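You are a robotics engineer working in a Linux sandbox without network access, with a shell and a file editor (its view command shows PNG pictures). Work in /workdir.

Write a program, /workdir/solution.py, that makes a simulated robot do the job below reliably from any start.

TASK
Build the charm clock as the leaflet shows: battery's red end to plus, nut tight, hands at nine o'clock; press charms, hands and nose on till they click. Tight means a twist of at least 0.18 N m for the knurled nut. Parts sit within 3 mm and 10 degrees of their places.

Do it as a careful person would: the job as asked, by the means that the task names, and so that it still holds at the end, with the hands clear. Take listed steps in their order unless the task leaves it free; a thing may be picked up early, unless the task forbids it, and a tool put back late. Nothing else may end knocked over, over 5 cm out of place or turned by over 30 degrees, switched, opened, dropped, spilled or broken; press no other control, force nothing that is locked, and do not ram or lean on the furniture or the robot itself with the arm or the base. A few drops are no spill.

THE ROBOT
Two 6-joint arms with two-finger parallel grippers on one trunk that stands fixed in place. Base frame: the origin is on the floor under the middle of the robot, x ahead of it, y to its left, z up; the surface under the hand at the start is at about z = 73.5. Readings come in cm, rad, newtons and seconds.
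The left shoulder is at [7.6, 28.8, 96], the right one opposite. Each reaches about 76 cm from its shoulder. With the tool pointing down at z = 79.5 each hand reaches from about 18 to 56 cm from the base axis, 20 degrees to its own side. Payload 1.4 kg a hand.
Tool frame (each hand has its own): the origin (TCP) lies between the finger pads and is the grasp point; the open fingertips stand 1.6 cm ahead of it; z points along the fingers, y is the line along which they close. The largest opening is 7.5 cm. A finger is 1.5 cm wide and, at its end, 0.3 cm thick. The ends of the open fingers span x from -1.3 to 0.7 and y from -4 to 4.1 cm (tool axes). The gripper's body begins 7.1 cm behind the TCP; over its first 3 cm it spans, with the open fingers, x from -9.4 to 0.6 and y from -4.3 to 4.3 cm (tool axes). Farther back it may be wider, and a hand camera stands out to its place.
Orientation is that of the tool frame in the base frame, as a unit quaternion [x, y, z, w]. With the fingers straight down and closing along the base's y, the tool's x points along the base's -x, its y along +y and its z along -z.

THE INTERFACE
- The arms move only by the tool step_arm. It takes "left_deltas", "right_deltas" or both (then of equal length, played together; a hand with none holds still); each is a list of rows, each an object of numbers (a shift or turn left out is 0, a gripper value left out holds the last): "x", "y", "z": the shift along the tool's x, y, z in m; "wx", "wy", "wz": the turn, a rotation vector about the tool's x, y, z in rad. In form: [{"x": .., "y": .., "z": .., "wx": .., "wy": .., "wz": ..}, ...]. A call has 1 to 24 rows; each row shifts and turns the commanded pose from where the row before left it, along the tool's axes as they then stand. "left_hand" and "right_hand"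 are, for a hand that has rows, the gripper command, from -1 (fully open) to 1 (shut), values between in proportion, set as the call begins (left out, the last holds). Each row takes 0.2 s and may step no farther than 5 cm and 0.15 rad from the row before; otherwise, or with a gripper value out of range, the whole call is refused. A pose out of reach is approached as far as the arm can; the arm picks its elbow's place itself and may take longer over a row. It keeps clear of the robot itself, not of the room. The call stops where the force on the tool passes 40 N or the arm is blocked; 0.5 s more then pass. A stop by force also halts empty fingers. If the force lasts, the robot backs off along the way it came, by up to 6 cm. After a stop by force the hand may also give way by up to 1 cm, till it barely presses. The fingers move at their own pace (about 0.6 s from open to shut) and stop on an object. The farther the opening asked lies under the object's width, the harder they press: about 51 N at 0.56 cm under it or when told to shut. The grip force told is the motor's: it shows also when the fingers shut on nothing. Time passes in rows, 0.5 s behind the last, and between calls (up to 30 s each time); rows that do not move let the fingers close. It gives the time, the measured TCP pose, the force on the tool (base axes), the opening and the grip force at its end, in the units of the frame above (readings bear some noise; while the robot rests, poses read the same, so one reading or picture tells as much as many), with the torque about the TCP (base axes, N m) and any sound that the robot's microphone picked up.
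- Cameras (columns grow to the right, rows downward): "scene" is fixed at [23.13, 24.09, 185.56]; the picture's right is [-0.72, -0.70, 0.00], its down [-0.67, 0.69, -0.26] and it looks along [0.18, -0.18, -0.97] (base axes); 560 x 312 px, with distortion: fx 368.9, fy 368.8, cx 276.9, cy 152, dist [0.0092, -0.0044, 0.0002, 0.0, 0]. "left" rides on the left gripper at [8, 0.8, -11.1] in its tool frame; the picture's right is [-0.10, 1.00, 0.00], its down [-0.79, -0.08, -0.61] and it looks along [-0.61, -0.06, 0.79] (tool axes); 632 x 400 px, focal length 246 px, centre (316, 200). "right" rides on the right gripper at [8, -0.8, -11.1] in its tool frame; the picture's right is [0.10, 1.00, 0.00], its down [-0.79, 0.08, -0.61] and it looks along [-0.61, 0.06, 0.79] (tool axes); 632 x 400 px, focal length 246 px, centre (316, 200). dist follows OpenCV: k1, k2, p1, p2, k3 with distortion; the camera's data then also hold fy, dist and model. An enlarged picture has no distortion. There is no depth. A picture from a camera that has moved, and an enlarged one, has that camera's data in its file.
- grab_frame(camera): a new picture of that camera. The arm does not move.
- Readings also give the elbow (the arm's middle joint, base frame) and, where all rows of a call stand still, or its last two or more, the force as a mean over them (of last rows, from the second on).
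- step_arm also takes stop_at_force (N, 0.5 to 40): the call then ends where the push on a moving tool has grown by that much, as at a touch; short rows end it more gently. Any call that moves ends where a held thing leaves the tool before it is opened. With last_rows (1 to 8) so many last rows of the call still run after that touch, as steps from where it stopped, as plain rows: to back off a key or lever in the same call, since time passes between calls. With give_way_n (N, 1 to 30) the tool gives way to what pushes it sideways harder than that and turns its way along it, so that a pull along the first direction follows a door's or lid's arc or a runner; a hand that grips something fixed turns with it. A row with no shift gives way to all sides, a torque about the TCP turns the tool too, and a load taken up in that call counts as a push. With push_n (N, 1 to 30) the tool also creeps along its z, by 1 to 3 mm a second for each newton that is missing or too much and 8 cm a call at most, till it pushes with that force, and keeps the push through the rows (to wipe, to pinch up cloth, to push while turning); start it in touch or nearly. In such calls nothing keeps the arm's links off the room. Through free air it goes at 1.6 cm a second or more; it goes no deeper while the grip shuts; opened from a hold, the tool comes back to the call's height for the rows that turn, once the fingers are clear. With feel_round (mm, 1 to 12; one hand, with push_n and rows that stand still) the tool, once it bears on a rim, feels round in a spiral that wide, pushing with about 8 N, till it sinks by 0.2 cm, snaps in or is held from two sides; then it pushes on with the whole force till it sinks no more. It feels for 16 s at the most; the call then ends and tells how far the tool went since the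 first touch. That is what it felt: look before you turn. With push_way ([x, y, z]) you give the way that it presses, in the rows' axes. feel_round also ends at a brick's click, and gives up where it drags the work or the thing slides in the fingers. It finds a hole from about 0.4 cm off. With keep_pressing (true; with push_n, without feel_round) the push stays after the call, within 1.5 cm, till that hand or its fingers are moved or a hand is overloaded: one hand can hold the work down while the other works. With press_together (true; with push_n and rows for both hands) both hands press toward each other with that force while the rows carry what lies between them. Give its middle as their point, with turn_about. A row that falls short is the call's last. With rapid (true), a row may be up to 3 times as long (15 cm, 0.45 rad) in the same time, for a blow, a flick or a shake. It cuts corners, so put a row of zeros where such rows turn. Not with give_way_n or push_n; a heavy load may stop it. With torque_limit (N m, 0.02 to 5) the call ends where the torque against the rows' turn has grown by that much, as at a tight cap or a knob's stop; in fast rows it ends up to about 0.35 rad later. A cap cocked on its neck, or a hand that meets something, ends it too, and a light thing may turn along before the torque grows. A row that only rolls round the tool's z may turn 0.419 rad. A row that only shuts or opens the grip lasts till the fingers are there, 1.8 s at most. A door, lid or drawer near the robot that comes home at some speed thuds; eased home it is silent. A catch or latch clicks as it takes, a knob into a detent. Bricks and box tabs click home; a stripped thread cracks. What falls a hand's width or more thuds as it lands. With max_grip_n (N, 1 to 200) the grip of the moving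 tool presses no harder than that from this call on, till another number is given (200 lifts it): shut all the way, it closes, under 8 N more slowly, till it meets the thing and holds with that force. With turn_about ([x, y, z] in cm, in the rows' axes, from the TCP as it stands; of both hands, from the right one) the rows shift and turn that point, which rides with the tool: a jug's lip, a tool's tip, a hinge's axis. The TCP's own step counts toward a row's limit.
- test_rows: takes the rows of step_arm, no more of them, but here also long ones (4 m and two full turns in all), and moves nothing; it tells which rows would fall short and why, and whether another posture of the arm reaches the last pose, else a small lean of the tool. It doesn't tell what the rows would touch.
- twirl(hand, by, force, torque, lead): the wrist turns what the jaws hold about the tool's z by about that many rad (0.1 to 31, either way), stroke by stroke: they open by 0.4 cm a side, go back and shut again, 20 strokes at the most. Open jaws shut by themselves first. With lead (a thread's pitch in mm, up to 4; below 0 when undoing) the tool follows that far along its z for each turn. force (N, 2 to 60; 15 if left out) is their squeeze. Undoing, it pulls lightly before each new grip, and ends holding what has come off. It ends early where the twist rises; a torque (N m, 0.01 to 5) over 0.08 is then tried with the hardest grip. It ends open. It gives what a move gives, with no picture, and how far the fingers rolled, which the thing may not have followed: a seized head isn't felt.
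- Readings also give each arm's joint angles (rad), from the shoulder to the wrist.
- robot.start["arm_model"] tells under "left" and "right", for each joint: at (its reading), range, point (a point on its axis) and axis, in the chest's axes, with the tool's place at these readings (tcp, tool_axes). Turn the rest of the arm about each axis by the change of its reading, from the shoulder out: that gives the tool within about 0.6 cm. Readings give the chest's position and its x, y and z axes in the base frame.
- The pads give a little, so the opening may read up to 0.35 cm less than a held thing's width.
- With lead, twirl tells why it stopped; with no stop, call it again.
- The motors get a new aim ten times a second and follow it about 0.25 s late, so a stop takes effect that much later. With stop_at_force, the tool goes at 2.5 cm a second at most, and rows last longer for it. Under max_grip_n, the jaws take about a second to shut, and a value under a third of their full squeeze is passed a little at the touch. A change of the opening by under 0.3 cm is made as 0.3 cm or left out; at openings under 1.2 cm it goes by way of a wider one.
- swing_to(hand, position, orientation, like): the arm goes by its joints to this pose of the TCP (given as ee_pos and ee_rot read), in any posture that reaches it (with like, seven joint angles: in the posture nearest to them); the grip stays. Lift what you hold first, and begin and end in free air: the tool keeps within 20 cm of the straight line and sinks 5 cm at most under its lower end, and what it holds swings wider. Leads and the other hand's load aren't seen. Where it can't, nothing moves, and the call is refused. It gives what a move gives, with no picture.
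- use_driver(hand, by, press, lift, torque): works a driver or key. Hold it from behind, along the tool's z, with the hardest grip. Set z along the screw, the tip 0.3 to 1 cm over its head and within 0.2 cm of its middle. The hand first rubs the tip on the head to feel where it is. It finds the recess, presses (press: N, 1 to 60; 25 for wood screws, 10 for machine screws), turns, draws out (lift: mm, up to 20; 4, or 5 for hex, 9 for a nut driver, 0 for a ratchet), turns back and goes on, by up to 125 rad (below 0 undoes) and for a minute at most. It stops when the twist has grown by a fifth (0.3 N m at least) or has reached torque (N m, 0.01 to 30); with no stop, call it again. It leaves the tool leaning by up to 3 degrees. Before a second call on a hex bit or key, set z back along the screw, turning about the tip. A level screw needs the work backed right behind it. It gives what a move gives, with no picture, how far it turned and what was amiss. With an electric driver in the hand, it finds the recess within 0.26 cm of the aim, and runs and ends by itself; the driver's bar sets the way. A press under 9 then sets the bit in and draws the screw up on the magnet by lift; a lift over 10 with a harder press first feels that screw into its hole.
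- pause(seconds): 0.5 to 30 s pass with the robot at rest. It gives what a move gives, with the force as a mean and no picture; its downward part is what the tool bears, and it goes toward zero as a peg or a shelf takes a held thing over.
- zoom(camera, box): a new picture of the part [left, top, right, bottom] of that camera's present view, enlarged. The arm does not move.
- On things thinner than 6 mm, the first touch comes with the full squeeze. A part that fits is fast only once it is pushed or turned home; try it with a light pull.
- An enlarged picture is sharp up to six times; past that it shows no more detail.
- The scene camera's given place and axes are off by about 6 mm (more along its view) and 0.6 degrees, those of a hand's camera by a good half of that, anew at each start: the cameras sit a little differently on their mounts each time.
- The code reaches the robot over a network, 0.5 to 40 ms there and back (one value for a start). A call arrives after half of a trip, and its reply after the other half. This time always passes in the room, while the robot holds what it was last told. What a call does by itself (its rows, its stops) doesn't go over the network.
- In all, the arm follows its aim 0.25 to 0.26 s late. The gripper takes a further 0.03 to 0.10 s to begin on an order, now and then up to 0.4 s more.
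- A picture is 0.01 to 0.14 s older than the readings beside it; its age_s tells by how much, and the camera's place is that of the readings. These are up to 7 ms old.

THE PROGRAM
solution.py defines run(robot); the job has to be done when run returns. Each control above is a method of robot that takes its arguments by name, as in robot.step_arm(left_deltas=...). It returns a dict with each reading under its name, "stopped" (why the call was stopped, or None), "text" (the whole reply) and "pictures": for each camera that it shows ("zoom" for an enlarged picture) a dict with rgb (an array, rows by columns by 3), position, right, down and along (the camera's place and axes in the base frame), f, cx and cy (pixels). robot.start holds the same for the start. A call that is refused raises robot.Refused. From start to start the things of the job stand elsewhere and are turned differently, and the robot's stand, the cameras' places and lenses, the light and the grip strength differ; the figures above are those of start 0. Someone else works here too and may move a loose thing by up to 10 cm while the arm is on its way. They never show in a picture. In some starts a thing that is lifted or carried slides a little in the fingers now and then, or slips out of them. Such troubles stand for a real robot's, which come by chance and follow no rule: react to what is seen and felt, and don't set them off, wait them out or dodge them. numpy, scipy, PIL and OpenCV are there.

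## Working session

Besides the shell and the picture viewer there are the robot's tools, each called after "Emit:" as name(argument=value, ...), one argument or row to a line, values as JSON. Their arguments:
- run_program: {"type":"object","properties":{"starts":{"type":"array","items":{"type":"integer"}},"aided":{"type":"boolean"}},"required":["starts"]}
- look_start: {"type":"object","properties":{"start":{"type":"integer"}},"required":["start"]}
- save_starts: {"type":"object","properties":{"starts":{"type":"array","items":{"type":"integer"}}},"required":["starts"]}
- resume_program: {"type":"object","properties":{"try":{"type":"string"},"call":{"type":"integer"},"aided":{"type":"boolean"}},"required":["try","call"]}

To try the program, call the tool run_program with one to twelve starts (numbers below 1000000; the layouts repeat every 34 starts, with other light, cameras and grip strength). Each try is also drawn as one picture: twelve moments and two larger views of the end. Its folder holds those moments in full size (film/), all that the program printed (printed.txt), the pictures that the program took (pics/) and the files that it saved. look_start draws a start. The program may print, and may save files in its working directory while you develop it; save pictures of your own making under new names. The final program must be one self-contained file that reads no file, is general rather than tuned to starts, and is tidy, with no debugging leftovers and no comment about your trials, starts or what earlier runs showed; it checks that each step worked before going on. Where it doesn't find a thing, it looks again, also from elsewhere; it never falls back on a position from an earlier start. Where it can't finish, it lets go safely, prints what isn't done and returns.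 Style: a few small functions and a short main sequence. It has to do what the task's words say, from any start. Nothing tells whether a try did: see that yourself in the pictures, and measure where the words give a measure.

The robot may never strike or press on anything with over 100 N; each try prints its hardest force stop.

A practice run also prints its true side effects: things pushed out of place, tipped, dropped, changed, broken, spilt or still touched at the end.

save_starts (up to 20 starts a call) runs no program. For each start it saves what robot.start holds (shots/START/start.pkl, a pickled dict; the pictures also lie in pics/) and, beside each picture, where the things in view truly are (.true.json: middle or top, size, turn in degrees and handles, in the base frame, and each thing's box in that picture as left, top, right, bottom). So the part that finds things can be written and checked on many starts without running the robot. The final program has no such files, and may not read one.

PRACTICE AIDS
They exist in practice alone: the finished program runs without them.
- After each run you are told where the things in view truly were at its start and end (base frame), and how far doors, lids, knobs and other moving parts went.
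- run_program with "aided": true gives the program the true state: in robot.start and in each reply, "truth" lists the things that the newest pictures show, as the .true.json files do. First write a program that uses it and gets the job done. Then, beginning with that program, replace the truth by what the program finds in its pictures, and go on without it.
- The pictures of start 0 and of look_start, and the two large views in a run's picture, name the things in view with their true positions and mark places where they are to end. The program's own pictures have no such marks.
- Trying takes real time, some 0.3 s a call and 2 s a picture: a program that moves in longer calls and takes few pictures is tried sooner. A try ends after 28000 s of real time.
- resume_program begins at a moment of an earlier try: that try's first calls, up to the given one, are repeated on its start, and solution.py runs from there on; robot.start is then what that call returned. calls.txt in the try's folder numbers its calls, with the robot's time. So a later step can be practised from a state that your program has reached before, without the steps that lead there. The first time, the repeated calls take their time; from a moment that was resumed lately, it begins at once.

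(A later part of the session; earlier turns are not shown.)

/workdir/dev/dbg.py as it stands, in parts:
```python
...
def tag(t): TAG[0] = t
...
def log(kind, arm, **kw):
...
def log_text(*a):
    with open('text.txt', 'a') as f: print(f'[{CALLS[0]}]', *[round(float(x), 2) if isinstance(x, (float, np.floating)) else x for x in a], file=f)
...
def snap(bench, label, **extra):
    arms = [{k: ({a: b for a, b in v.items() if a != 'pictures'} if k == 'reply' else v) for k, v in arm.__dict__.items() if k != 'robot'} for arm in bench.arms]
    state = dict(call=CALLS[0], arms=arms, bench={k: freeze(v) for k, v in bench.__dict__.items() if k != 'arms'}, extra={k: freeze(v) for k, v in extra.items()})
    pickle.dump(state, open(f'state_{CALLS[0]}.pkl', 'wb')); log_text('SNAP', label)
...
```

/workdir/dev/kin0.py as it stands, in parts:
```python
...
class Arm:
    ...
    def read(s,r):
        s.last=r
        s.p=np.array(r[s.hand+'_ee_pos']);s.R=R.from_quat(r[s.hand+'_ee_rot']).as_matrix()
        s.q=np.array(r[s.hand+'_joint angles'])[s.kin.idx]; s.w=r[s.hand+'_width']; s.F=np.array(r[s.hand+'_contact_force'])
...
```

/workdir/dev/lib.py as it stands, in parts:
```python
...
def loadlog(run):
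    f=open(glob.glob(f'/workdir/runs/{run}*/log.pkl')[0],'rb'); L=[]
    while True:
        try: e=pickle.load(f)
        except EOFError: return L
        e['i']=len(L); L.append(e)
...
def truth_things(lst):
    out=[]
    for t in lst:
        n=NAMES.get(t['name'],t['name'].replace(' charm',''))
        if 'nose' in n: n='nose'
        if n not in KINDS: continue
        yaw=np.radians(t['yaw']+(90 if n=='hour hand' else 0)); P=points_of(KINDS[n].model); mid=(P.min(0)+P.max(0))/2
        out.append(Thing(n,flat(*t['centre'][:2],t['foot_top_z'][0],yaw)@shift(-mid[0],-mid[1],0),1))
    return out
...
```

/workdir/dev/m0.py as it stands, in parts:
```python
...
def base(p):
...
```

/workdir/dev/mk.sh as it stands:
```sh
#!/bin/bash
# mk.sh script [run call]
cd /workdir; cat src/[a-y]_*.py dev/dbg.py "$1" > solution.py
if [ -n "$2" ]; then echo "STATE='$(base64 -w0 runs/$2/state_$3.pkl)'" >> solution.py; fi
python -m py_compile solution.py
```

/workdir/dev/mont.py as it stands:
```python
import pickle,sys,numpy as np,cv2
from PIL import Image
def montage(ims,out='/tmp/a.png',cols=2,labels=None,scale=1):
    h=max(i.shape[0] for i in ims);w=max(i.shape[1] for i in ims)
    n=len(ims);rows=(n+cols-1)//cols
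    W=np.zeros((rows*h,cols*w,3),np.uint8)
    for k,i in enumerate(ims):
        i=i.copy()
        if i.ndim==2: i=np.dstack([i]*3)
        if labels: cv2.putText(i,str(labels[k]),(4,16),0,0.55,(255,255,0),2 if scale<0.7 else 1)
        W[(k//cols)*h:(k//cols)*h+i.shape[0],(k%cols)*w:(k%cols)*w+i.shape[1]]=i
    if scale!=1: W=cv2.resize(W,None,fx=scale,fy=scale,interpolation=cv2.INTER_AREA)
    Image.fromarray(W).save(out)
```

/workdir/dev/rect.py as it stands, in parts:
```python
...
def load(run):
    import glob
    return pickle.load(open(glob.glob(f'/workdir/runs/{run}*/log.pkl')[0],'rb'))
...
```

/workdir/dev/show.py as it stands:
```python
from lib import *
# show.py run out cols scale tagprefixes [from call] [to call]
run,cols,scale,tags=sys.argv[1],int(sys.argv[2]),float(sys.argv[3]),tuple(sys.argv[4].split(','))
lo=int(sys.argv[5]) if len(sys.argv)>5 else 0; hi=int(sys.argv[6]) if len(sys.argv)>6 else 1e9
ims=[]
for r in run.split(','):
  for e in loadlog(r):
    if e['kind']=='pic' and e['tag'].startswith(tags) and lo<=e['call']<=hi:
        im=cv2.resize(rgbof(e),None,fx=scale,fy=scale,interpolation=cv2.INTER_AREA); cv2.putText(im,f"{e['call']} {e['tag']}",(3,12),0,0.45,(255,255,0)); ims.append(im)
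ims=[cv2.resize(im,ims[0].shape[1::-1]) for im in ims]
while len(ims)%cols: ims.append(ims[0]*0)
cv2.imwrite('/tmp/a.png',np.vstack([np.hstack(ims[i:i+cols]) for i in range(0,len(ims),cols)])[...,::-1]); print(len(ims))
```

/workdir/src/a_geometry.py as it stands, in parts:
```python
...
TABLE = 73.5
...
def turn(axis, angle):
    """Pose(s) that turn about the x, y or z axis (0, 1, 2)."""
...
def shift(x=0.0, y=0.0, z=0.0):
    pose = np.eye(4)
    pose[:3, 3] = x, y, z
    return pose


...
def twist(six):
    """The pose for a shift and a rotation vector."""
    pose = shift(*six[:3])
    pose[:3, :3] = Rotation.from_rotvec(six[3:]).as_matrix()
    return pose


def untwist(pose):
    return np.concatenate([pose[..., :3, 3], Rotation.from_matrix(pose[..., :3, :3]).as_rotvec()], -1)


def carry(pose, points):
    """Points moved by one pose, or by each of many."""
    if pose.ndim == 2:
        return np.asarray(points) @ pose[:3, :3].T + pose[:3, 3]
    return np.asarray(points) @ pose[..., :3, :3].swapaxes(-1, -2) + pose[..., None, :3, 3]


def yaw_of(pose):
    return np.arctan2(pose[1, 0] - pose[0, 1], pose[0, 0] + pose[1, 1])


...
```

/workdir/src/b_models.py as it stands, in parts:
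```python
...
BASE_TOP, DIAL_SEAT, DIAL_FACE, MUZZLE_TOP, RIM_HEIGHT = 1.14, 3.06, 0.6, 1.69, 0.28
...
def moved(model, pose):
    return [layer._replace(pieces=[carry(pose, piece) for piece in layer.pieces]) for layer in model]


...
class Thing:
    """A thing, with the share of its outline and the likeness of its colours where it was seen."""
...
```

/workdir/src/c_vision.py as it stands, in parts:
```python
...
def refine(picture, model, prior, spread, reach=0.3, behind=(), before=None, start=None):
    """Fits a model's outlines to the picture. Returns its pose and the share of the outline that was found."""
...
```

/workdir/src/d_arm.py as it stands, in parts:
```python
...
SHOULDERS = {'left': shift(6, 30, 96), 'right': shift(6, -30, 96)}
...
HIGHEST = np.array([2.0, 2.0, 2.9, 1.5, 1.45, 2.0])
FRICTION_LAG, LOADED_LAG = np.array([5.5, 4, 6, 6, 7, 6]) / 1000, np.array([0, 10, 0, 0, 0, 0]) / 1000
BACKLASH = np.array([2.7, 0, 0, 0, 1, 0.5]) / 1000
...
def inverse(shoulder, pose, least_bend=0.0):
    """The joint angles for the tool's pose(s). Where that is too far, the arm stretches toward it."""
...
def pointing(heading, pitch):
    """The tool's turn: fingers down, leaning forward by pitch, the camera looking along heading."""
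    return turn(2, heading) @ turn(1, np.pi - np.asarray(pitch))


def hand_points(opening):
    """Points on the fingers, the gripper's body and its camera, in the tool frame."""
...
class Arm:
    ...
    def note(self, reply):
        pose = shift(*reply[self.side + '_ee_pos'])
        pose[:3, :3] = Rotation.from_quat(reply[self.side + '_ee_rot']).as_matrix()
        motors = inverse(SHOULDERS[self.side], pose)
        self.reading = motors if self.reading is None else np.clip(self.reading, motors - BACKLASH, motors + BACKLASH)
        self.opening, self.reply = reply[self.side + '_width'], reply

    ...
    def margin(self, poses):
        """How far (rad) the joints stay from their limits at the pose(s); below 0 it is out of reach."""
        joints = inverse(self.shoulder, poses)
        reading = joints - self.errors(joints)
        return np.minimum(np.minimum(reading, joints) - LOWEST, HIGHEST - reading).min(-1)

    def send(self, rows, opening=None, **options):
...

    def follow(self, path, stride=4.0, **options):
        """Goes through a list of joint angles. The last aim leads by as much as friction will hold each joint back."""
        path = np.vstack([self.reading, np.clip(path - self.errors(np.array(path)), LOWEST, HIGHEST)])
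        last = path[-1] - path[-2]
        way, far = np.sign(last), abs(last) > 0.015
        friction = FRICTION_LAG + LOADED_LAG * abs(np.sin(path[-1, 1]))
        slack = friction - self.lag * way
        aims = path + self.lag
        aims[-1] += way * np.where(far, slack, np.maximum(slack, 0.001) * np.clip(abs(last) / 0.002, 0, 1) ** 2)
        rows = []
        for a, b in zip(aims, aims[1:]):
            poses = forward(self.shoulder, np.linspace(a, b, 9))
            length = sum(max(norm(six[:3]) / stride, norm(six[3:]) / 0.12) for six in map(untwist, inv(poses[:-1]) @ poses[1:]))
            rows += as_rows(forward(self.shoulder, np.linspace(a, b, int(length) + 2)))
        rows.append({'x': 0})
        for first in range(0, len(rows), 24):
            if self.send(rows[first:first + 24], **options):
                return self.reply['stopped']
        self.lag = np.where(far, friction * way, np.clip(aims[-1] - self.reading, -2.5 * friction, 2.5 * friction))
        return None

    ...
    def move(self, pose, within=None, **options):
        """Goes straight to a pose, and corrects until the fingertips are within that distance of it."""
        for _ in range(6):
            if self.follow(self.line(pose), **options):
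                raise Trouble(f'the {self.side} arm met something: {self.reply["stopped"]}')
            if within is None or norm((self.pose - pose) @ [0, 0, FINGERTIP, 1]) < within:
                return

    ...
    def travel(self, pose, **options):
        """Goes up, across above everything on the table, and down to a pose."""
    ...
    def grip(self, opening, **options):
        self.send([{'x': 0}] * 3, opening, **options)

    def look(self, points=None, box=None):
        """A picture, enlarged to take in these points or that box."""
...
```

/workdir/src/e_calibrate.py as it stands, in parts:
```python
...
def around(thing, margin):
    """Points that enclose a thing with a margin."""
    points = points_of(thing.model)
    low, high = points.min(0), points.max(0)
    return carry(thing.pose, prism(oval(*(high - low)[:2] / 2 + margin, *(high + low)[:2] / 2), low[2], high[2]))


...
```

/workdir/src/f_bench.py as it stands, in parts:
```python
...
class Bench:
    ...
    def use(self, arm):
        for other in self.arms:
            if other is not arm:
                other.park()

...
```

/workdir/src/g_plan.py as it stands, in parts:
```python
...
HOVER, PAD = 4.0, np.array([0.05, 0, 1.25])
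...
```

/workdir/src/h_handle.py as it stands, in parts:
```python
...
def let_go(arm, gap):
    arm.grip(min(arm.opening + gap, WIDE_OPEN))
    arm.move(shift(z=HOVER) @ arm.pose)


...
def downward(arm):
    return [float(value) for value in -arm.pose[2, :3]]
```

View /tmp/a.png

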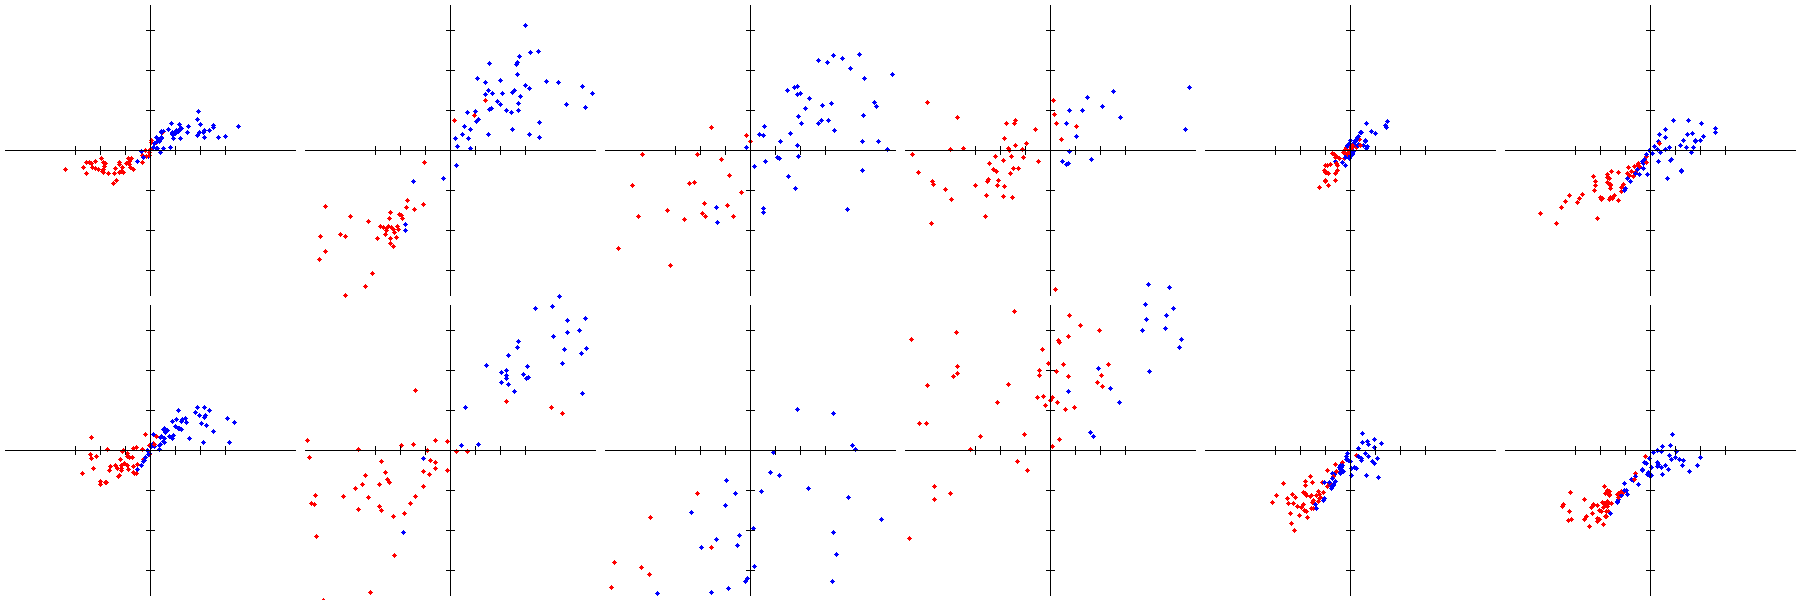

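```bash
cd /workdir/dev; cat > t6.py <<'EOF'
from lib import *
np.set_printoptions(precision=1)
def readpose(r,side):
    P=shift(*r[side+'_ee_pos']);P[:3,:3]=Rotation.from_quat(r[side+'_ee_rot']).as_matrix(); return P
L=[e for e in loadlog('012_start2') if e['call']<=90]+loadlog('015_start2'); st=pickle.load(open('/workdir/shots/2/start.pkl','rb'))
side='left'; C=readpose(st,side); S=SHOULDERS[side]; pc=pr=inverse(S,C); D=[]
for e in L:
    if e['kind']=='step' and e['side']==side:
        for r in e['rows']: C=C@twist(np.array([r.get(k,0) for k in ('x','y','z','wx','wy','wz')])*[100,100,100,1,1,1])
        R=readpose(e['reply'],side)
        c,r=inverse(S,C),inverse(S,R)
        if 230<e['call']<276: print(e['call'],len(e['rows']),round(e['reply']['time'],1),'dc',1000*(c-pc)[1:4],'dr',1000*(r-pr)[1:4],'c-r',1000*(c-r)[1:4],'C-R',10*(C-R)[:3,3],'Fz',e['reply']['left_contact_force'][2],r[1:4].round(2).tolist() if e['call']%10==0 else '')
        pc,pr=c,r
EOF
python t6.py
```

```text
231 6 407.5 dc [ 201.4 -390.6 -257.3] dr [ 179.7 -363.8 -258.5] c-r [ 23.4 -41.5  11.1] C-R [ 3.9 -1.6 -0.3] Fz -0.1 
232 2 408.4 dc [  23.8 -109.4   95.7] dr [  17.7 -105.6   77.8] c-r [ 29.4 -45.3  29. ] C-R [-1.9 -2.9 -3.9] Fz -1.0 
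233 3 409.5 dc [ -6.7  94.1 -80.7] dr [ 10.7  50.1 -41. ] c-r [ 12.   -1.4 -10.6] C-R [ 2.5  0.8 -5.6] Fz -0.9 
234 2 410.4 dc [-34.   80.  -71.4] dr [  4.3  73.7 -71.1] c-r [-26.4   4.9 -10.9] C-R [ 3.3 -1.5 13.9] Fz 0.1 
235 2 411.3 dc [-27.4   9.3  -1.5] dr [-42.3  18.3 -10.2] c-r [-11.4  -4.1  -2.2] C-R [-0.3 -4.4  8. ] Fz 0.7 
236 2 412.2 dc [ 42.1 -14.7  12.7] dr [12.8  1.3 -1.8] c-r [ 17.9 -20.1  12.3] C-R [-1.2 -1.6 -4.4] Fz 0.0 
237 2 413.1 dc [  4.9 -15.6  13.4] dr [  4.9 -10.9   8.6] c-r [ 17.9 -24.8  17.2] C-R [-0.3  0.1 -3.3] Fz -0.8 
238 2 414.0 dc [-15.3  -3.9   4.3] dr [  2.9 -18.5  17.7] c-r [ -0.3 -10.2   3.8] C-R [ 1.1 -0.4  3.1] Fz -0.7 
239 3 415.1 dc [  59.6 -177.5  132.4] dr [  28.6 -120.6  101.2] c-r [ 30.7 -67.1  35. ] C-R [ 1.9 -1.   1.8] Fz 0.0 
240 2 416.0 dc [-67.2 106.5 -77.9] dr [-21.5  48.9 -40.6] c-r [-14.9  -9.5  -2.4] C-R [ 3.5 -0.  11.6] Fz 0.3 [1.06, 0.6, 0.97]
241 2 416.9 dc [-18.8  62.  -43.1] dr [-27.4  73.6 -54.3] c-r [ -6.3 -21.1   8.9] C-R [ 2.5 -0.5  9.7] Fz 0.2 
242 2 417.8 dc [29.7 12.9 -9.3] dr [  7.   12.1 -11.7] c-r [ 16.4 -20.3  11.2] C-R [-1.3 -2.9 -3.4] Fz 0.2 
243 2 418.7 dc [-26.9  14.3 -12.5] dr [-1.3  0.2 -1.5] c-r [-9.2 -6.2  0.2] C-R [ 1.6 -0.8  7.1] Fz 0.2 
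244 2 419.6 dc [ -4.6  19.2 -13.7] dr [ -2.1  24.5 -15.3] c-r [-11.7 -11.5   1.8] C-R [ 2.9 -0.6 10.1] Fz -0.3 
245 3 420.7 dc [  58.5 -168.2  135.6] dr [  14.5 -125.5  107. ] c-r [ 32.4 -54.2  30.4] C-R [-1.6 -5.1 -2.8] Fz -0.7 
246 3 421.9 dc [ 20.7  72.6 -91.2] dr [ 39.    9.2 -51.2] c-r [14.1  9.2 -9.6] C-R [ -2.7  -2.9 -10.3] Fz 0.2 
247 12 424.8 dc [-13.3  35.6 -17.3] dr [  7.3  61.7 -31.8] c-r [ -6.5 -17.    4.9] C-R [ 1.9 -2.9  8.7] Fz 0.6 
248 12 427.7 dc [-21.7 -19.5   8.2] dr [-32.  -17.1   2.6] c-r [  3.8 -19.4  10.6] C-R [ 0.3 -1.7  3.4] Fz 0.6 
249 12 430.6 dc [10.2 -2.4  5.7] dr [ 7.5 -8.4 11.5] c-r [  6.5 -13.4   4.7] C-R [-0.1 -2.3  0.4] Fz 0.6 
250 3 431.7 dc [-106.6   97.6   12.1] dr [-81.1  80.7  16.9] c-r [-19.    3.4  -0.1] C-R [-1.9 -3.8  9.3] Fz -0.5 [0.99, 0.71, 0.94]
251 3 432.8 dc [   0.5   90.2 -104. ] dr [   2.    91.8 -100.8] c-r [-20.5   1.9  -3.3] C-R [-0.  -3.7 10.9] Fz 0.8 
252 22 437.7 dc [ 9.3 -9.2  6.8] dr [-4.2 -6.7  4.8] c-r [-7.1 -0.6 -1.3] C-R [ 0.5 -0.9  4.2] Fz 0.8 
253 22 442.6 dc [ 0.   3.9 -4.1] dr [-4.9 12.6 -5.3] c-r [-2.1 -9.3 -0.1] C-R [ 1.1 -2.5  4.2] Fz -0.7 
254 22 447.5 dc [ 5.  -8.7  1.2] dr [  1.  -11.7  -1.5] c-r [ 1.9 -6.3  2.6] C-R [ 0.  -1.1  0.7] Fz 0.4 
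255 3 448.9 dc [ 162. -383.  243.] dr [ 113.9 -308.6  190.6] c-r [ 49.9 -80.6  55.1] C-R [-2.2 -0.1 -6.4] Fz -1.1 
256 2 449.8 dc [-103.5  225.4 -134.6] dr [-32.  151.  -71.9] c-r [-21.6  -6.2  -7.6] C-R [ 5.2  0.2 14.5] Fz 0.1 
257 2 450.7 dc [-34.6  78.9 -78.2] dr [-54.3  98.2 -94.5] c-r [ -1.9 -25.5   8.6] C-R [ 3.4 -0.8  8.8] Fz 1.0 
258 2 451.6 dc [ 45.6 -33.5  29.5] dr [ 5.4 -8.2  8.8] c-r [ 38.4 -50.8  29.4] C-R [-0.9 -3.6 -7. ] Fz -1.2 
259 2 452.5 dc [ 16.3 -14.4   9.7] dr [ 29.2 -22.7  14.4] c-r [ 25.5 -42.5  24.6] C-R [-0.4 -3.1 -2.2] Fz -0.2 
260 2 453.4 dc [-26.3  13.5 -13.4] dr [  4.4 -12.2   1.2] c-r [ -5.2 -16.8  10. ] C-R [ 1.2 -1.2  7.6] Fz -1.5 [1.05, 0.7, 0.89]
261 2 454.4 dc [-0.5 14.6 -9.1] dr [ -1.   26.6 -10.7] c-r [ -4.7 -28.9  11.7] C-R [ 3.6 -1.7 11.2] Fz -0.4 
262 3 455.5 dc [ 120.2 -336.5  226.6] dr [  61.6 -270.9  180.2] c-r [ 53.9 -94.5  58.1] C-R [-0.2  1.6 -4.5] Fz -1.4 
263 2 456.4 dc [ -85.7  184.3 -114.9] dr [  3.7  82.7 -40. ] c-r [-35.6   7.1 -16.7] C-R [ 2.  -6.5 18.9] Fz 0.1 
264 2 457.3 dc [-48.2  77.8 -66.2] dr [-56.1  73.  -64.2] c-r [-27.7  11.8 -18.7] C-R [ 2.2 -3.4 13.3] Fz 0.6 
265 2 458.2 dc [ 32.3  22.5 -18.7] dr [  3.4  62.8 -53.6] c-r [  1.2 -28.5  16.3] C-R [3.1 1.4 7.5] Fz 1.2 
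266 2 459.1 dc [-25.2 -35.1  32.6] dr [-15.8 -27.7  24.1] c-r [ -8.2 -35.9  24.8] C-R [ 1.4 -1.  14.4] Fz -0.5 
267 2 460.0 dc [ 19.7  45.4 -35.8] dr [ 10.1  12.4 -13.4] c-r [ 1.4 -2.9  2.3] C-R [-1.7 -2.6 -0. ] Fz 0.0 
268 3 461.1 dc [  75.  -243.4  176.8] dr [  38.6 -161.9  136.6] c-r [ 37.8 -84.4  42.6] C-R [ 0.5 -4.   2.7] Fz -1.5 
269 3 462.2 dc [ -97.6  256.7 -189.3] dr [ -46.8  168.  -149.5] c-r [-13.    4.3   2.9] C-R [-0.5  0.7  5.6] Fz 0.7 
270 12 465.1 dc [ 4.8 34.9 -3.7] dr [-24.1  78.1 -25.6] c-r [ 15.9 -38.8  24.7] C-R [ 0.6 -1.6  2. ] Fz 0.7 [1.03, 0.74, 0.87]
271 12 468.0 dc [ 19.3 -43.2  18.9] dr [ 22.1 -44.9  20. ] c-r [ 13.1 -37.2  23.6] C-R [ 0.2 -2.2  3. ] Fz -0.3 
272 12 470.9 dc [-4.7  5.7 -3.1] dr [  4.9 -11.9  11.5] c-r [  3.5 -19.6   9.1] C-R [ 1.1 -1.5  3.7] Fz 0.5 
273 3 472.1 dc [-57.7 -20.3  60.4] dr [-40.5  -6.7  48.1] c-r [-13.7 -33.2  21.4] C-R [ 1.5 -1.8 16.8] Fz -0.9 
274 3 473.3 dc [ 55.1  46.5 -74.3] dr [ 13.1  68.4 -83.4] c-r [ 28.3 -55.2  30.5] C-R [4.2 2.4 0. ] Fz -0.3 
275 22 478.2 dc [  9.  -36.9  31.6] dr [ 29.6 -43.6  32.2] c-r [  7.6 -48.5  29.9] C-R [ 1.9 -2.1  9.3] Fz 0.4 
```

```bash
cd /workdir; python - <<'EOF'
s=open('src/d_arm.py').read()
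s=s.replace("def follow(self, path, stride=4.0, **options):","def follow(self, path, stride=4.0, rest=1, least=1, **options):")
s=s.replace("np.linspace(a, b, int(length) + 2)))","np.linspace(a, b, max(int(length) + 1, least) + 1)))")
s=s.replace("rows.append({'x': 0})\n        for first","rows += [{'x': 0}] * rest\n        for first")
open('src/d_arm.py','w').write(s)
EOF
cat > dev/x4.py <<'EOF'
def err(arm,P): return ((arm.pose-P)@[0,0,1.3,1])[:3]*10
def main(bench,extra):
    global LOADED_LAG
    rng=np.random.default_rng(0); R={}
    arm=bench.arms[0]; bench.use(arm)
    for x,y,h,p in [(44,8,-0.5,0.0),(56,2,-0.3,0.5)]:
        P0=shift(x,y,85)@pointing(h,p)
        arm.travel(shift(z=1)@P0)
        for trial in range(5):
            for least,rest in ((1,3),(3,1),(6,2)):
                P=shift(*rng.normal(size=2)*0.3,0)@P0
                arm.move(shift(*rng.normal(size=2)*0.5,3.5)@P)
                E=[]
                for z in (2.2,1.4,0.9,0.6,0.3,0): arm.move(shift(z=z)@P,least=least,rest=rest); E.append(err(arm,shift(z=z)@P))
                R.setdefault((x,least),[]).append(E)
    for k,v in R.items(): log_text(k,'rms',np.sqrt((np.array(v)**2).mean(0)).round(1).tolist())
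    pickle.dump(R,open('R.pkl','wb'))
    for x,y,h,p in [(36,16,-0.5,0.0),(56,36,0.1,0.5)]:
        P=shift(x,y,TABLE)@pointing(h,p)@shift(z=-1.6)
        arm.travel(shift(z=3)@P,opening=0)
        for z in (1.5,0.6,0): arm.move(shift(z=z)@P,least=3)
        P=arm.pose
        def rep(l): log_text(l,err(arm,P),np.degrees(untwist(inv(P)@arm.pose)[3:]),arm.reply['left_contact_force'],arm.reply.get('left_mean force'),arm.reply['time'])
        for k in range(4):
            d=np.array(downward(arm))*0.0025
            arm.send([dict(x=d[0],y=d[1],z=d[2])]*2+[{'x':0}]*3); rep('step 5mm')
        arm.send([dict(x=-d[0]*4,y=-d[1]*4,z=-d[2]*4)]*2+[{'x':0}]*3); rep('back')
        for f in (10,20,30):
            arm.send([{'x':0}]*10,push_n=f,push_way=downward(arm)); rep(f'push {f}')
            arm.send([{'x':0}]*3); rep('after')
        arm.send([dict(x=-d[0]*4,y=-d[1]*4,z=-d[2]*4)]*3+[{'x':0}]*3); rep('up 30')
        arm.lag=np.zeros(6)
        arm.move(shift(z=5)@P); rep('clear')
EOF
dev/mk.sh dev/x4.py 012_start2 90
```

```text
(no output)
```

Emit:
resume_program(
  try="012_start2",
  call=90,
)

```text
start 2: the program ran to its end; ended at 545 s after 247 calls; force stops 0; side effects: none; picture: runs/016_start2/film.png
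truly, at the start (base frame, cm): bear face dial middle [37.5, 33.0, 74.3], turned 82.0 degrees; clock battery middle [60.6, 19.0, 74.2], turned -11.0 degrees; knurled nut middle [64.6, -6.8, 73.9], turned -180.0 degrees; red bear charm middle [41.1, -27.7, 74.0], turned 65.0 degrees; pink heart charm middle [30.1, -0.5, 74.0], turned -112.0 degrees; gold star charm middle [45.1, -21.8, 74.0], turned 161.0 degrees; yellow bear charm middle [35.8, -40.2, 74.0], turned 141.0 degrees; gold star charm middle [42.0, -38.7, 74.0], turned 84.0 degrees; pink heart charm middle [55.1, -26.3, 74.0], turned -85.0 degrees; blue bear charm middle [33.2, -11.7, 74.0], turned 18.0 degrees; pink heart charm middle [38.9, -20.2, 74.0], turned -99.0 degrees; gold star charm middle [28.9, -25.9, 74.0], turned 68.0 degrees; green bear charm middle [52.7, -12.2, 74.0], turned -88.0 degrees; gold star charm middle [51.8, -36.5, 74.0], turned -98.0 degrees; pink heart charm middle [38.5, -9.2, 74.0], turned -123.0 degrees; hour hand middle [52.4, -21.5, 73.9], turned 176.0 degrees
truly, at the end (base frame, cm): bear face dial middle [37.5, 33.0, 74.3], turned 82.0 degrees; clock battery middle [60.6, 19.0, 74.2], turned -11.0 degrees; knurled nut middle [64.6, -6.8, 73.9], turned -180.0 degrees; red bear charm middle [41.1, -27.7, 74.0], turned 65.0 degrees; pink heart charm middle [30.1, -0.5, 74.0], turned -112.0 degrees; yellow bear charm middle [35.8, -40.2, 74.0], turned 141.0 degrees; gold star charm middle [42.0, -38.7, 74.0], turned 84.0 degrees; pink heart charm middle [55.1, -26.3, 74.0], turned -85.0 degrees; blue bear charm middle [33.2, -11.7, 74.0], turned 18.0 degrees; pink heart charm middle [38.9, -20.2, 74.0], turned -99.0 degrees; gold star charm middle [28.9, -25.9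, 74.0], turned 68.0 degrees; green bear charm middle [52.7, -12.2, 74.0], turned -88.0 degrees; gold star charm middle [51.8, -36.5, 74.0], turned -98.0 degrees; hour hand middle [52.4, -21.5, 73.9], turned 176.0 degrees; minute hand middle [62.4, -29.4, 73.9], turned -109.0 degrees; nose cap middle [64.1, -13.5, 74.2], turned 155.0 degrees
```

```bash
cd /workdir; cat runs/016_start2/text.txt | cut -c1-220; python - <<'EOF'
import pickle,numpy as np
np.set_printoptions(precision=1,suppress=True,linewidth=200)
R=pickle.load(open('/workdir/runs/016_start2/R.pkl','rb'))
for k in [(56,3),(56,6)]:
    print(k); print(np.array(R[k]).reshape(5,-1))
EOF
```

```text
[303] (44, 1) rms [[1.1, 1.5, 2.0], [1.0, 1.0, 1.5], [1.2, 1.6, 2.3], [0.8, 0.8, 1.7], [2.0, 1.5, 2.1], [0.9, 0.7, 1.9]]
[303] (44, 3) rms [[1.8, 1.4, 3.4], [1.0, 1.2, 0.8], [1.4, 1.3, 2.9], [0.8, 0.7, 1.8], [1.6, 1.0, 1.9], [2.2, 1.2, 2.2]]
[303] (44, 6) rms [[1.4, 2.2, 4.4], [1.6, 0.4, 2.7], [1.0, 0.4, 1.9], [0.5, 0.8, 1.0], [0.4, 0.5, 0.9], [0.7, 0.4, 2.5]]
[303] (56, 1) rms [[1.5, 1.5, 4.1], [1.9, 1.0, 1.8], [1.4, 0.9, 3.2], [1.9, 1.6, 4.0], [1.0, 1.3, 1.6], [2.0, 0.8, 2.0]]
[303] (56, 3) rms [[1.6, 1.2, 4.0], [0.6, 0.4, 2.0], [0.8, 0.6, 2.7], [0.6, 0.5, 1.9], [1.0, 0.8, 2.1], [1.4, 1.1, 2.5]]
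[303] (56, 6) rms [[1.0, 1.6, 2.2], [1.9, 1.7, 5.5], [2.4, 2.3, 4.7], [0.7, 0.6, 1.5], [1.9, 1.5, 4.9], [1.3, 1.1, 3.3]]
[308] step 5mm [ 0.09  0.05 -0.53] [-0.03 -0.11  0.  ] [-2.0, 0.5, 4.0] [-1.94, 0.91, 4.14] 495.5
[309] step 5mm [ 0.12  0.03 -0.7 ] [-0.03  0.    0.  ] [-1.4, 0.3, 6.3] [-2.17, 1.02, 6.67] 497.0
[310] step 5mm [ 0.18  0.21 -1.18] [-0.08  0.14 -0.  ] [-1.7, 0.0, 10.0] [-2.62, 0.98, 10.45] 498.5
[311] step 5mm [ 0.42  0.21 -1.59] [-0.1  0.5  0. ] [-2.2, 0.9, 13.8] [-2.93, 0.93, 12.87] 500.0
[312] back [0.61 0.06 0.18] [-0.13  0.39  0.02] [0.2, 0.3, 4.0] [0.62, -0.52, 3.65] 501.5
[313] push 10 [ 0.43  0.14 -1.09] [-0.13  0.5   0.02] [-1.8, 0.8, 9.8] [-0.69, 0.61, 8.19] 504.0
[314] after [ 0.43  0.14 -1.09] [-0.13  0.5   0.02] [-1.5, 1.0, 9.9] [-1.24, 0.63, 9.93] 505.1
[315] push 20 [ 0.3   0.19 -2.61] [-0.13  0.86 -0.03] [-3.0, 0.9, 20.3] [-2.85, 1.19, 17.38] 507.6
[316] after [ 0.33  0.16 -2.51] [-0.13  0.86 -0.04] [-2.8, 1.0, 19.5] [-3.16, 0.97, 19.37] 508.7
[317] push 30 [ 0.43  0.16 -3.68] [-0.11  1.8  -0.06] [-3.5, 0.6, 28.4] [-3.52, 1.3, 27.1] 511.2
[318] after [ 0.41  0.17 -3.65] [-0.11  1.91 -0.06] [-2.9, 1.6, 28.6] [-3.28, 0.98, 28.67] 512.3
[319] up 30 [ 0.69  0.02 -1.19] [-0.13  1.33 -0.06] [1.1, 0.3, 13.7] [0.88, -0.55, 14.11] 514.0
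[320] clear [ 5.57 -2.53 31.22] [-0.23 -2.09 -0.07] [0.8, -0.5, -0.7] None 515.4
[325] step 5mm [-0.94 -0.11 -1.97] [ 0.    0.22 -0.  ] [-3.6, 0.5, 2.8] [-3.07, -0.35, 3.33] 524.7
[326] step 5mm [-0.97 -0.07 -2.47] [-0.01  0.22 -0.  ] [-4.2, -0.4, 5.1] [-4.11, -0.63, 5.59] 526.2
[327] step 5mm [-0.92 -0.05 -3.37] [-0.01  0.22  0.02] [-5.9, -0.5, 9.2] [-6.43, -0.69, 8.7] 527.7
[328] step 5mm [-0.67 -0.02 -4.15] [-0.01  0.36  0.02] [-7.6, -0.4, 12.3] [-8.17, -0.9, 11.84] 529.2
[329] back [-0.55  0.   -1.85] [-0.01  0.36  0.03] [-2.6, 0.1, 4.0] [-1.71, -0.42, 4.62] 530.7
[330] push 10 [-0.73  0.   -3.55] [-0.01  0.36  0.05] [-6.7, -0.9, 9.1] [-4.7, -0.77, 7.74] 533.2
[331] after [-0.73  0.   -3.55] [-0.01  0.36  0.05] [-6.9, 0.0, 10.4] [-6.61, -0.85, 10.39] 534.3
[332] push 20 [-0.71  0.37 -5.52] [-0.13  0.69  0.03] [-12.2, -1.5, 19.4] [-11.28, -1.64, 17.41] 536.8
[333] after [-0.66  0.38 -5.42] [-0.13  0.68  0.03] [-11.1, -2.0, 19.7] [-11.88, -1.86, 19.26] 537.9
[334] push 30 [-0.45  0.4  -7.49] [-0.12  1.52  0.02] [-16.5, -2.2, 28.7] [-15.93, -2.2, 26.72] 540.5
[335] after [-0.45  0.4  -7.49] [-0.12  1.52  0.02] [-16.1, -1.8, 28.2] [-16.44, -2.47, 28.64] 541.6
[336] up 30 [-0.03  0.45 -4.33] [-0.12  1.19  0.03] [-5.9, -0.6, 15.2] [-5.55, -1.09, 14.71] 543.3
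[337] clear [-0.37  0.26 25.05] [-0.19 -0.75  0.1 ] [1.4, 0.6, -1.1] None 544.6
(56, 3)
[[ 1.1 -0.8  3.3  0.7 -0.8  1.6  1.3 -1.1  4.4  0.3 -0.8  1.9  1.2 -1.3  2.2  1.6 -1.   2.4]
 [ 1.   0.4  5.2 -0.5 -0.4 -1.6 -0.1 -0.5  0.7 -0.4  0.   0.9 -0.2 -1.   2.7 -0.   1.  -3.8]
 [-1.2  0.2 -0.7  0.1  0.4 -2.8 -1.3  0.2 -1.4 -0.3 -0.4 -0.9 -1.1  0.  -2.7 -1.1 -0.   0.3]
 [-2.5  2.1 -5.9  0.7  0.1  2.6  0.2  0.5 -2.5  0.   0.6  2.1 -1.   0.7 -0.6 -1.7 -0.7 -1.8]
 [-1.5  1.5 -2.6  0.5  0.1  0.8  0.2  0.1  2.8  1.3 -0.1  2.9  0.9  0.3  1.7 -1.7  1.9 -2.6]]
(56, 6)
[[ 0.7  0.4  3.7  2.2 -0.8  6.3  1.4 -2.5  4.1  0.1 -0.3  0.6 -0.7  0.7 -0.6 -1.6  1.4 -3.9]
 [ 0.8 -1.5  1.4  0.1  1.  -3.6 -0.4  0.3 -0.6 -0.3  1.1 -2.2 -0.9  0.4 -4.6 -0.2 -0.5 -4.6]
 [-0.9  2.3 -2.8 -1.4  0.2 -3.5 -2.3  0.7 -1.4  1.3 -0.6  0.8 -1.7  0.4 -3.9 -1.3  0.2 -1.4]
 [-1.7 -0.9 -0.9 -2.9  3.3 -8.4 -4.5  4.4 -9.3  0.7  0.1  2.  -3.8  3.  -8.7  1.8 -1.7  3.4]
 [-0.2  2.1 -0.6  1.9 -1.3  4.2 -0.2  0.1 -2.1 -0.1  0.   1.  -0.1 -1.4  2.6 -1.   1.2 -2. ]]
```

```bash
cd /workdir; cat > dev/x5.py <<'EOF'
def main(bench,extra):
    thing,held,goal=extra['thing'],extra['held'],extra['goal']; arm=[a for a in bench.arms if a.side==extra['side']][0]
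    robot=arm.robot
    def state(l):
        tag(l); pic=arm.look(around(Thing('dial',bench.base.pose@shift(z=DIAL_SEAT)),-4))
        dial=bench.fitted[-1]
        pose,share=refine(pic,dial.model,dial.pose,(0.5,0.5,0.3,0.01,0.01,0.1),0.6)
        npose,nshare=refine(pic,thing.model,pose@shift(z=MUZZLE_TOP+0.3),(0.02,0.02,0.5,0.01,0.01,0.01),0.4,behind=moved(dial.model,pose))
        log_text(l,'dial',share,untwist(inv(dial.pose)@pose)*[1,1,1,57.3,57.3,57.3],'nut',nshare,(inv(pose)@npose)[2,3]-MUZZLE_TOP,'tool',(inv(goal)@arm.pose)[:3,3],arm.reply['left_wrist_torque'])
    state('nut0')
    for k in range(6):
        r=robot.twirl(hand='left',by=6.28,force=15,torque=0.22,lead=1.0)
        arm.note(r); log('step',arm,rows=[],options={})
        state('nut')
        if 'twist' in r['text'] or 'torque' in (r['stopped'] or ''): break
    arm.lag=np.zeros(6)
    let_go(arm,1)
    state('end')
    bench.loose.remove([t for t in bench.loose if t.name=='nut'][0]); thing.pose=goal; bench.fitted.append(thing)
    snap(bench,'nut tight')
EOF
dev/mk.sh dev/x5.py 013_start2 189
```

```text
(no output)
```

Emit:
resume_program(
  try="013_start2",
  call=189,
  aided=true,
)

```text
start 2: the program ran to its end; ended at 692 s after 16 calls; force stops 0; side effects: none; picture: runs/017_start2/film.png
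truly, at the start (base frame, cm): bear face dial middle [37.5, 33.0, 74.3], turned 82.0 degrees; clock battery middle [60.6, 19.0, 74.2], turned -11.0 degrees; knurled nut middle [64.6, -6.8, 73.9], turned -180.0 degrees; red bear charm middle [41.1, -27.7, 74.0], turned 65.0 degrees; pink heart charm middle [30.1, -0.5, 74.0], turned -112.0 degrees; gold star charm middle [45.1, -21.8, 74.0], turned 161.0 degrees; yellow bear charm middle [35.8, -40.2, 74.0], turned 141.0 degrees; gold star charm middle [42.0, -38.7, 74.0], turned 84.0 degrees; pink heart charm middle [55.1, -26.3, 74.0], turned -85.0 degrees; blue bear charm middle [33.2, -11.7, 74.0], turned 18.0 degrees; pink heart charm middle [38.9, -20.2, 74.0], turned -99.0 degrees; gold star charm middle [28.9, -25.9, 74.0], turned 68.0 degrees; green bear charm middle [52.7, -12.2, 74.0], turned -88.0 degrees; gold star charm middle [51.8, -36.5, 74.0], turned -98.0 degrees; pink heart charm middle [38.5, -9.2, 74.0], turned -123.0 degrees; hour hand middle [52.4, -21.5, 73.9], turned 176.0 degrees
truly, at the end (base frame, cm): bear face dial middle [46.6, 5.3, 77.4], turned -95.0 degrees; knurled nut middle [46.6, 5.3, 79.1], turned -175.0 degrees; red bear charm middle [41.1, -27.7, 74.0], turned 65.0 degrees; pink heart charm middle [30.1, -0.5, 74.0], turned -112.0 degrees; yellow bear charm middle [35.8, -40.2, 74.0], turned 141.0 degrees; gold star charm middle [42.0, -38.7, 74.0], turned 84.0 degrees; pink heart charm middle [55.1, -26.3, 74.0], turned -85.0 degrees; blue bear charm middle [33.2, -11.7, 74.0], turned 18.0 degrees; pink heart charm middle [38.9, -20.2, 74.0], turned -99.0 degrees; gold star charm middle [28.9, -25.9, 74.0], turned 68.0 degrees; green bear charm middle [52.7, -12.2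, 74.0], turned -88.0 degrees; gold star charm middle [51.8, -36.5, 74.0], turned -98.0 degrees; hour hand middle [52.4, -21.5, 73.9], turned 176.0 degrees; minute hand middle [62.4, -29.4, 73.9], turned -109.0 degrees; nose cap middle [64.1, -13.5, 74.2], turned 155.0 degrees; clock back middle [46.6, 5.3, 77.7], turned -95.0 degrees
```

```bash
cd /workdir; cut -c1-420 runs/017_start2/text.txt; tail -17 runs/017_start2/calls.txt | grep twirl; cd dev; python show.py 017_start2 4 0.55 nut,end
```

```text
[190] nut0 dial 0.83 [-0.02  0.18 -0.05  0.13 -0.07  0.19] nut 0.55 0.44 tool [-0.06  0.13  2.34] [-0.1, 0.02, 0.01]
[191]    >> fingers rolled: 3.665 | strokes: 3
[192] nut dial 0.72 [-0.08  0.31 -0.06  0.25 -0.07  0.17] nut 0.33 0.26 tool [-0.09  0.51  2.38] [0.04, -0.01, 0.01]
[193]    >> fingers rolled: 4.817 | strokes: 5 | stopped: the grip shut on nothing
[194] nut dial 0.8 [-0.19  0.23 -0.02  0.25 -0.05  0.04] nut 0.51 0.05 tool [-0.14  0.12  3.  ] [-0.01, 0.01, -0.02]
[195]    >> fingers rolled: 2.758 | strokes: 3
[196] nut dial 0.76 [-0.08  0.3  -0.06  0.06 -0.16 -0.43] nut 0.34 0.15 tool [0.29 0.47 3.09] [-0.01, 0.01, -0.01]
[197]    >> fingers rolled: 0.0 | strokes: 0 | stopped: the grip shut on nothing
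[198] nut dial 0.71 [-0.1   0.39 -0.03  0.14 -0.11 -0.41] nut 0.32 0.29 tool [-0.    0.23  2.94] [-0.01, 0.03, 0.01]
[199]    >> fingers rolled: 2.461 | strokes: 2 | stopped: the grip shut on nothing
[200] nut dial 0.85 [ 0.04  0.26 -0.02  0.16 -0.08 -0.76] nut 0.53 0.21 tool [0.11 0.17 3.76] [0.0, 0.08, -0.01]
[201]    >> fingers rolled: 6.283 | strokes: 3
[202] nut dial 0.36 [ 0.15  0.51 -0.17  0.15 -0.01 -0.71] nut 0.26 -0.04 tool [0.28 1.08 2.83] [0.01, 0.05, 0.0]
[205] end dial 0.83 [-0.25  0.73  0.07  0.27  0.05 -4.61] nut 0.65 0.26 tool [0.26 1.14 7.07] [-0.04, -0.01, 0.01]
[205] SNAP nut tight
191 458.7 s twirl
193 537.5 s twirl
195 607.8 s twirl
197 612.3 s twirl
199 637.2 s twirl
201 689.8 s twirl
8
```

View /tmp/a.png

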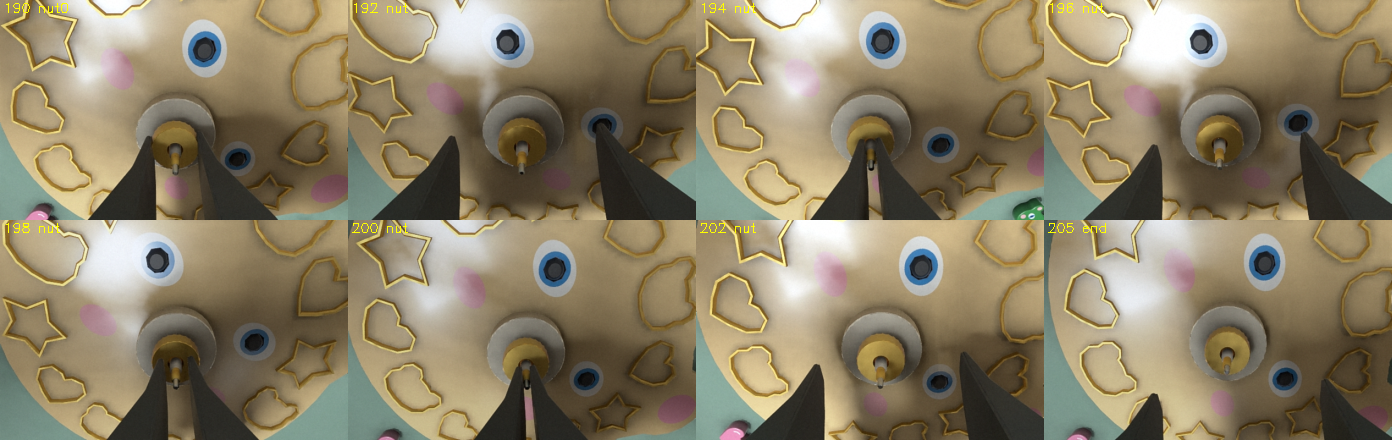

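```bash
cd /workdir; python - <<'EOF'
s=open('src/d_arm.py').read()
s=s.replace("np.array([5.5, 4, 6, 6, 7, 6]) / 1000, np.array([0, 10, 0, 0, 0, 0]) / 1000","np.array([7, 4, 6, 6, 6.5, 6]) / 1000, np.array([0, 9, 0, 0, 0, 0]) / 1000")
open('src/d_arm.py','w').write(s)
EOF
cat > dev/x5.py <<'EOF'
def nut_tool(heading,pitch,tip=0.3):
    tool=pointing(heading,pitch)
    return shift(*-carry(tool,PAD)[:2],tip-carry(tool,hand_points(0))[:,2].min())@tool
def main(bench,extra):
    thing,held,goal=extra['thing'],extra['held'],extra['goal']; arm=[a for a in bench.arms if a.side==extra['side']][0]
    robot=arm.robot; dial=bench.fitted[-1]; dial0=dial.pose
    def state(l):
        tag(l); pic=arm.look(around(dial,-4))
        pose,share=refine(pic,dial.model,dial.pose,(0.5,0.5,0.1,0.003,0.003,0.1),0.8)
        if share>0.6: dial.pose=pose
        arm.look(around(Thing('nut',dial.pose@shift(z=MUZZLE_TOP)),1.2))
        log_text(l,'dial',share,untwist(inv(dial0)@pose)*[1,1,1,57.3,57.3,57.3],[t['foot_top_z']+[t['yaw']] for t in robot.last.get('truth',[]) if 'nut' in t['name']])
    def rep(l): log_text(l,(arm.pose@np.r_[PAD,1])[:3]-axis[:3,3],'yaw',np.degrees(yaw_of(arm.pose@turn(1,np.pi))),'F',arm.reply['left_contact_force'],'T',arm.reply['left_wrist_torque'],'w',arm.opening,arm.reply['left_grip_force'],arm.reply['time'])
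    axis=shift(*goal[:3,3]); pitch=0.1
    H=np.radians(np.arange(180,-180,-7.0))
    ok=arm.margin(np.array([axis@nut_tool(h,pitch) for h in H]))>0.05
    H=H[ok]; log_text('range',np.degrees(H[[0,-1]]),len(H))
    arm.grip(4.2); arm.lag=np.zeros(6)
    for k in range(14):
        axis=shift(*carry(dial.pose,[0,0,MUZZLE_TOP]))
        h=yaw_of(arm.pose@turn(1,np.pi))
        arm.follow([inverse(arm.shoulder,shift(z=0.9)@axis@nut_tool(a,pitch)) for a in H[::-1] if a>h])
        if k%3==0: state('nut'); axis=shift(*carry(dial.pose,[0,0,MUZZLE_TOP]))
        arm.move(axis@nut_tool(H[0],pitch),within=0.2)
        arm.grip(0,max_grip_n=20); rep('gripped')
        up=shift(z=(arm.pose-axis@nut_tool(H[0],pitch))[2,3])
        path=[shift(z=-1.2)@up@axis@nut_tool(a,pitch) for a in H]+[up@axis@nut_tool(H[-1],pitch)]
        stopped=arm.follow(list(inverse(arm.shoulder,np.array(path))),torque_limit=0.15); rep('turned')
        if stopped: break
        arm.grip(4.2)
    state('seated')
    snap(bench,'nut seated',thing=thing,side=arm.side,held=held,goal=goal)
EOF
dev/mk.sh dev/x5.py 013_start2 189
```

```text
(no output)
```

Emit:
resume_program(
  try="013_start2",
  call=189,
  aided=true,
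)

```text
start 2: the program ran to its end; ended at 799 s after 141 calls; force stops 0; side effects: clock back is still touched; clock nut is still touched; picture: runs/018_start2/film.png
truly, at the start (base frame, cm): bear face dial middle [37.5, 33.0, 74.3], turned 82.0 degrees; clock battery middle [60.6, 19.0, 74.2], turned -11.0 degrees; knurled nut middle [64.6, -6.8, 73.9], turned -180.0 degrees; red bear charm middle [41.1, -27.7, 74.0], turned 65.0 degrees; pink heart charm middle [30.1, -0.5, 74.0], turned -112.0 degrees; gold star charm middle [45.1, -21.8, 74.0], turned 161.0 degrees; yellow bear charm middle [35.8, -40.2, 74.0], turned 141.0 degrees; gold star charm middle [42.0, -38.7, 74.0], turned 84.0 degrees; pink heart charm middle [55.1, -26.3, 74.0], turned -85.0 degrees; blue bear charm middle [33.2, -11.7, 74.0], turned 18.0 degrees; pink heart charm middle [38.9, -20.2, 74.0], turned -99.0 degrees; gold star charm middle [28.9, -25.9, 74.0], turned 68.0 degrees; green bear charm middle [52.7, -12.2, 74.0], turned -88.0 degrees; gold star charm middle [51.8, -36.5, 74.0], turned -98.0 degrees; pink heart charm middle [38.5, -9.2, 74.0], turned -123.0 degrees; hour hand middle [52.4, -21.5, 73.9], turned 176.0 degrees
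truly, at the end (base frame, cm): bear face dial middle [46.3, 5.1, 77.4], turned -90.0 degrees; knurled nut middle [46.2, 5.1, 78.7], turned 72.0 degrees; red bear charm middle [41.1, -27.7, 74.0], turned 65.0 degrees; pink heart charm middle [30.1, -0.5, 74.0], turned -112.0 degrees; yellow bear charm middle [35.8, -40.2, 74.0], turned 141.0 degrees; gold star charm middle [42.0, -38.7, 74.0], turned 84.0 degrees; pink heart charm middle [55.1, -26.3, 74.0], turned -85.0 degrees; blue bear charm middle [33.2, -11.7, 74.0], turned 18.0 degrees; pink heart charm middle [38.9, -20.2, 74.0], turned -99.0 degrees; gold star charm middle [28.9, -25.9, 74.0], turned 68.0 degrees; green bear charm middle [52.7, -12.2, 74.0], turned -88.0 degrees; gold star charm middle [51.8, -36.5, 74.0], turned -98.0 degrees; pink heart charm middle [38.5, -9.2, 74.0], turned -123.0 degrees; hour hand middle [52.4, -21.5, 73.9], turned 176.0 degrees; minute hand middle [62.4, -29.4, 73.9], turned -109.0 degrees; nose cap middle [64.1, -13.5, 74.2], turned 155.0 degrees
```

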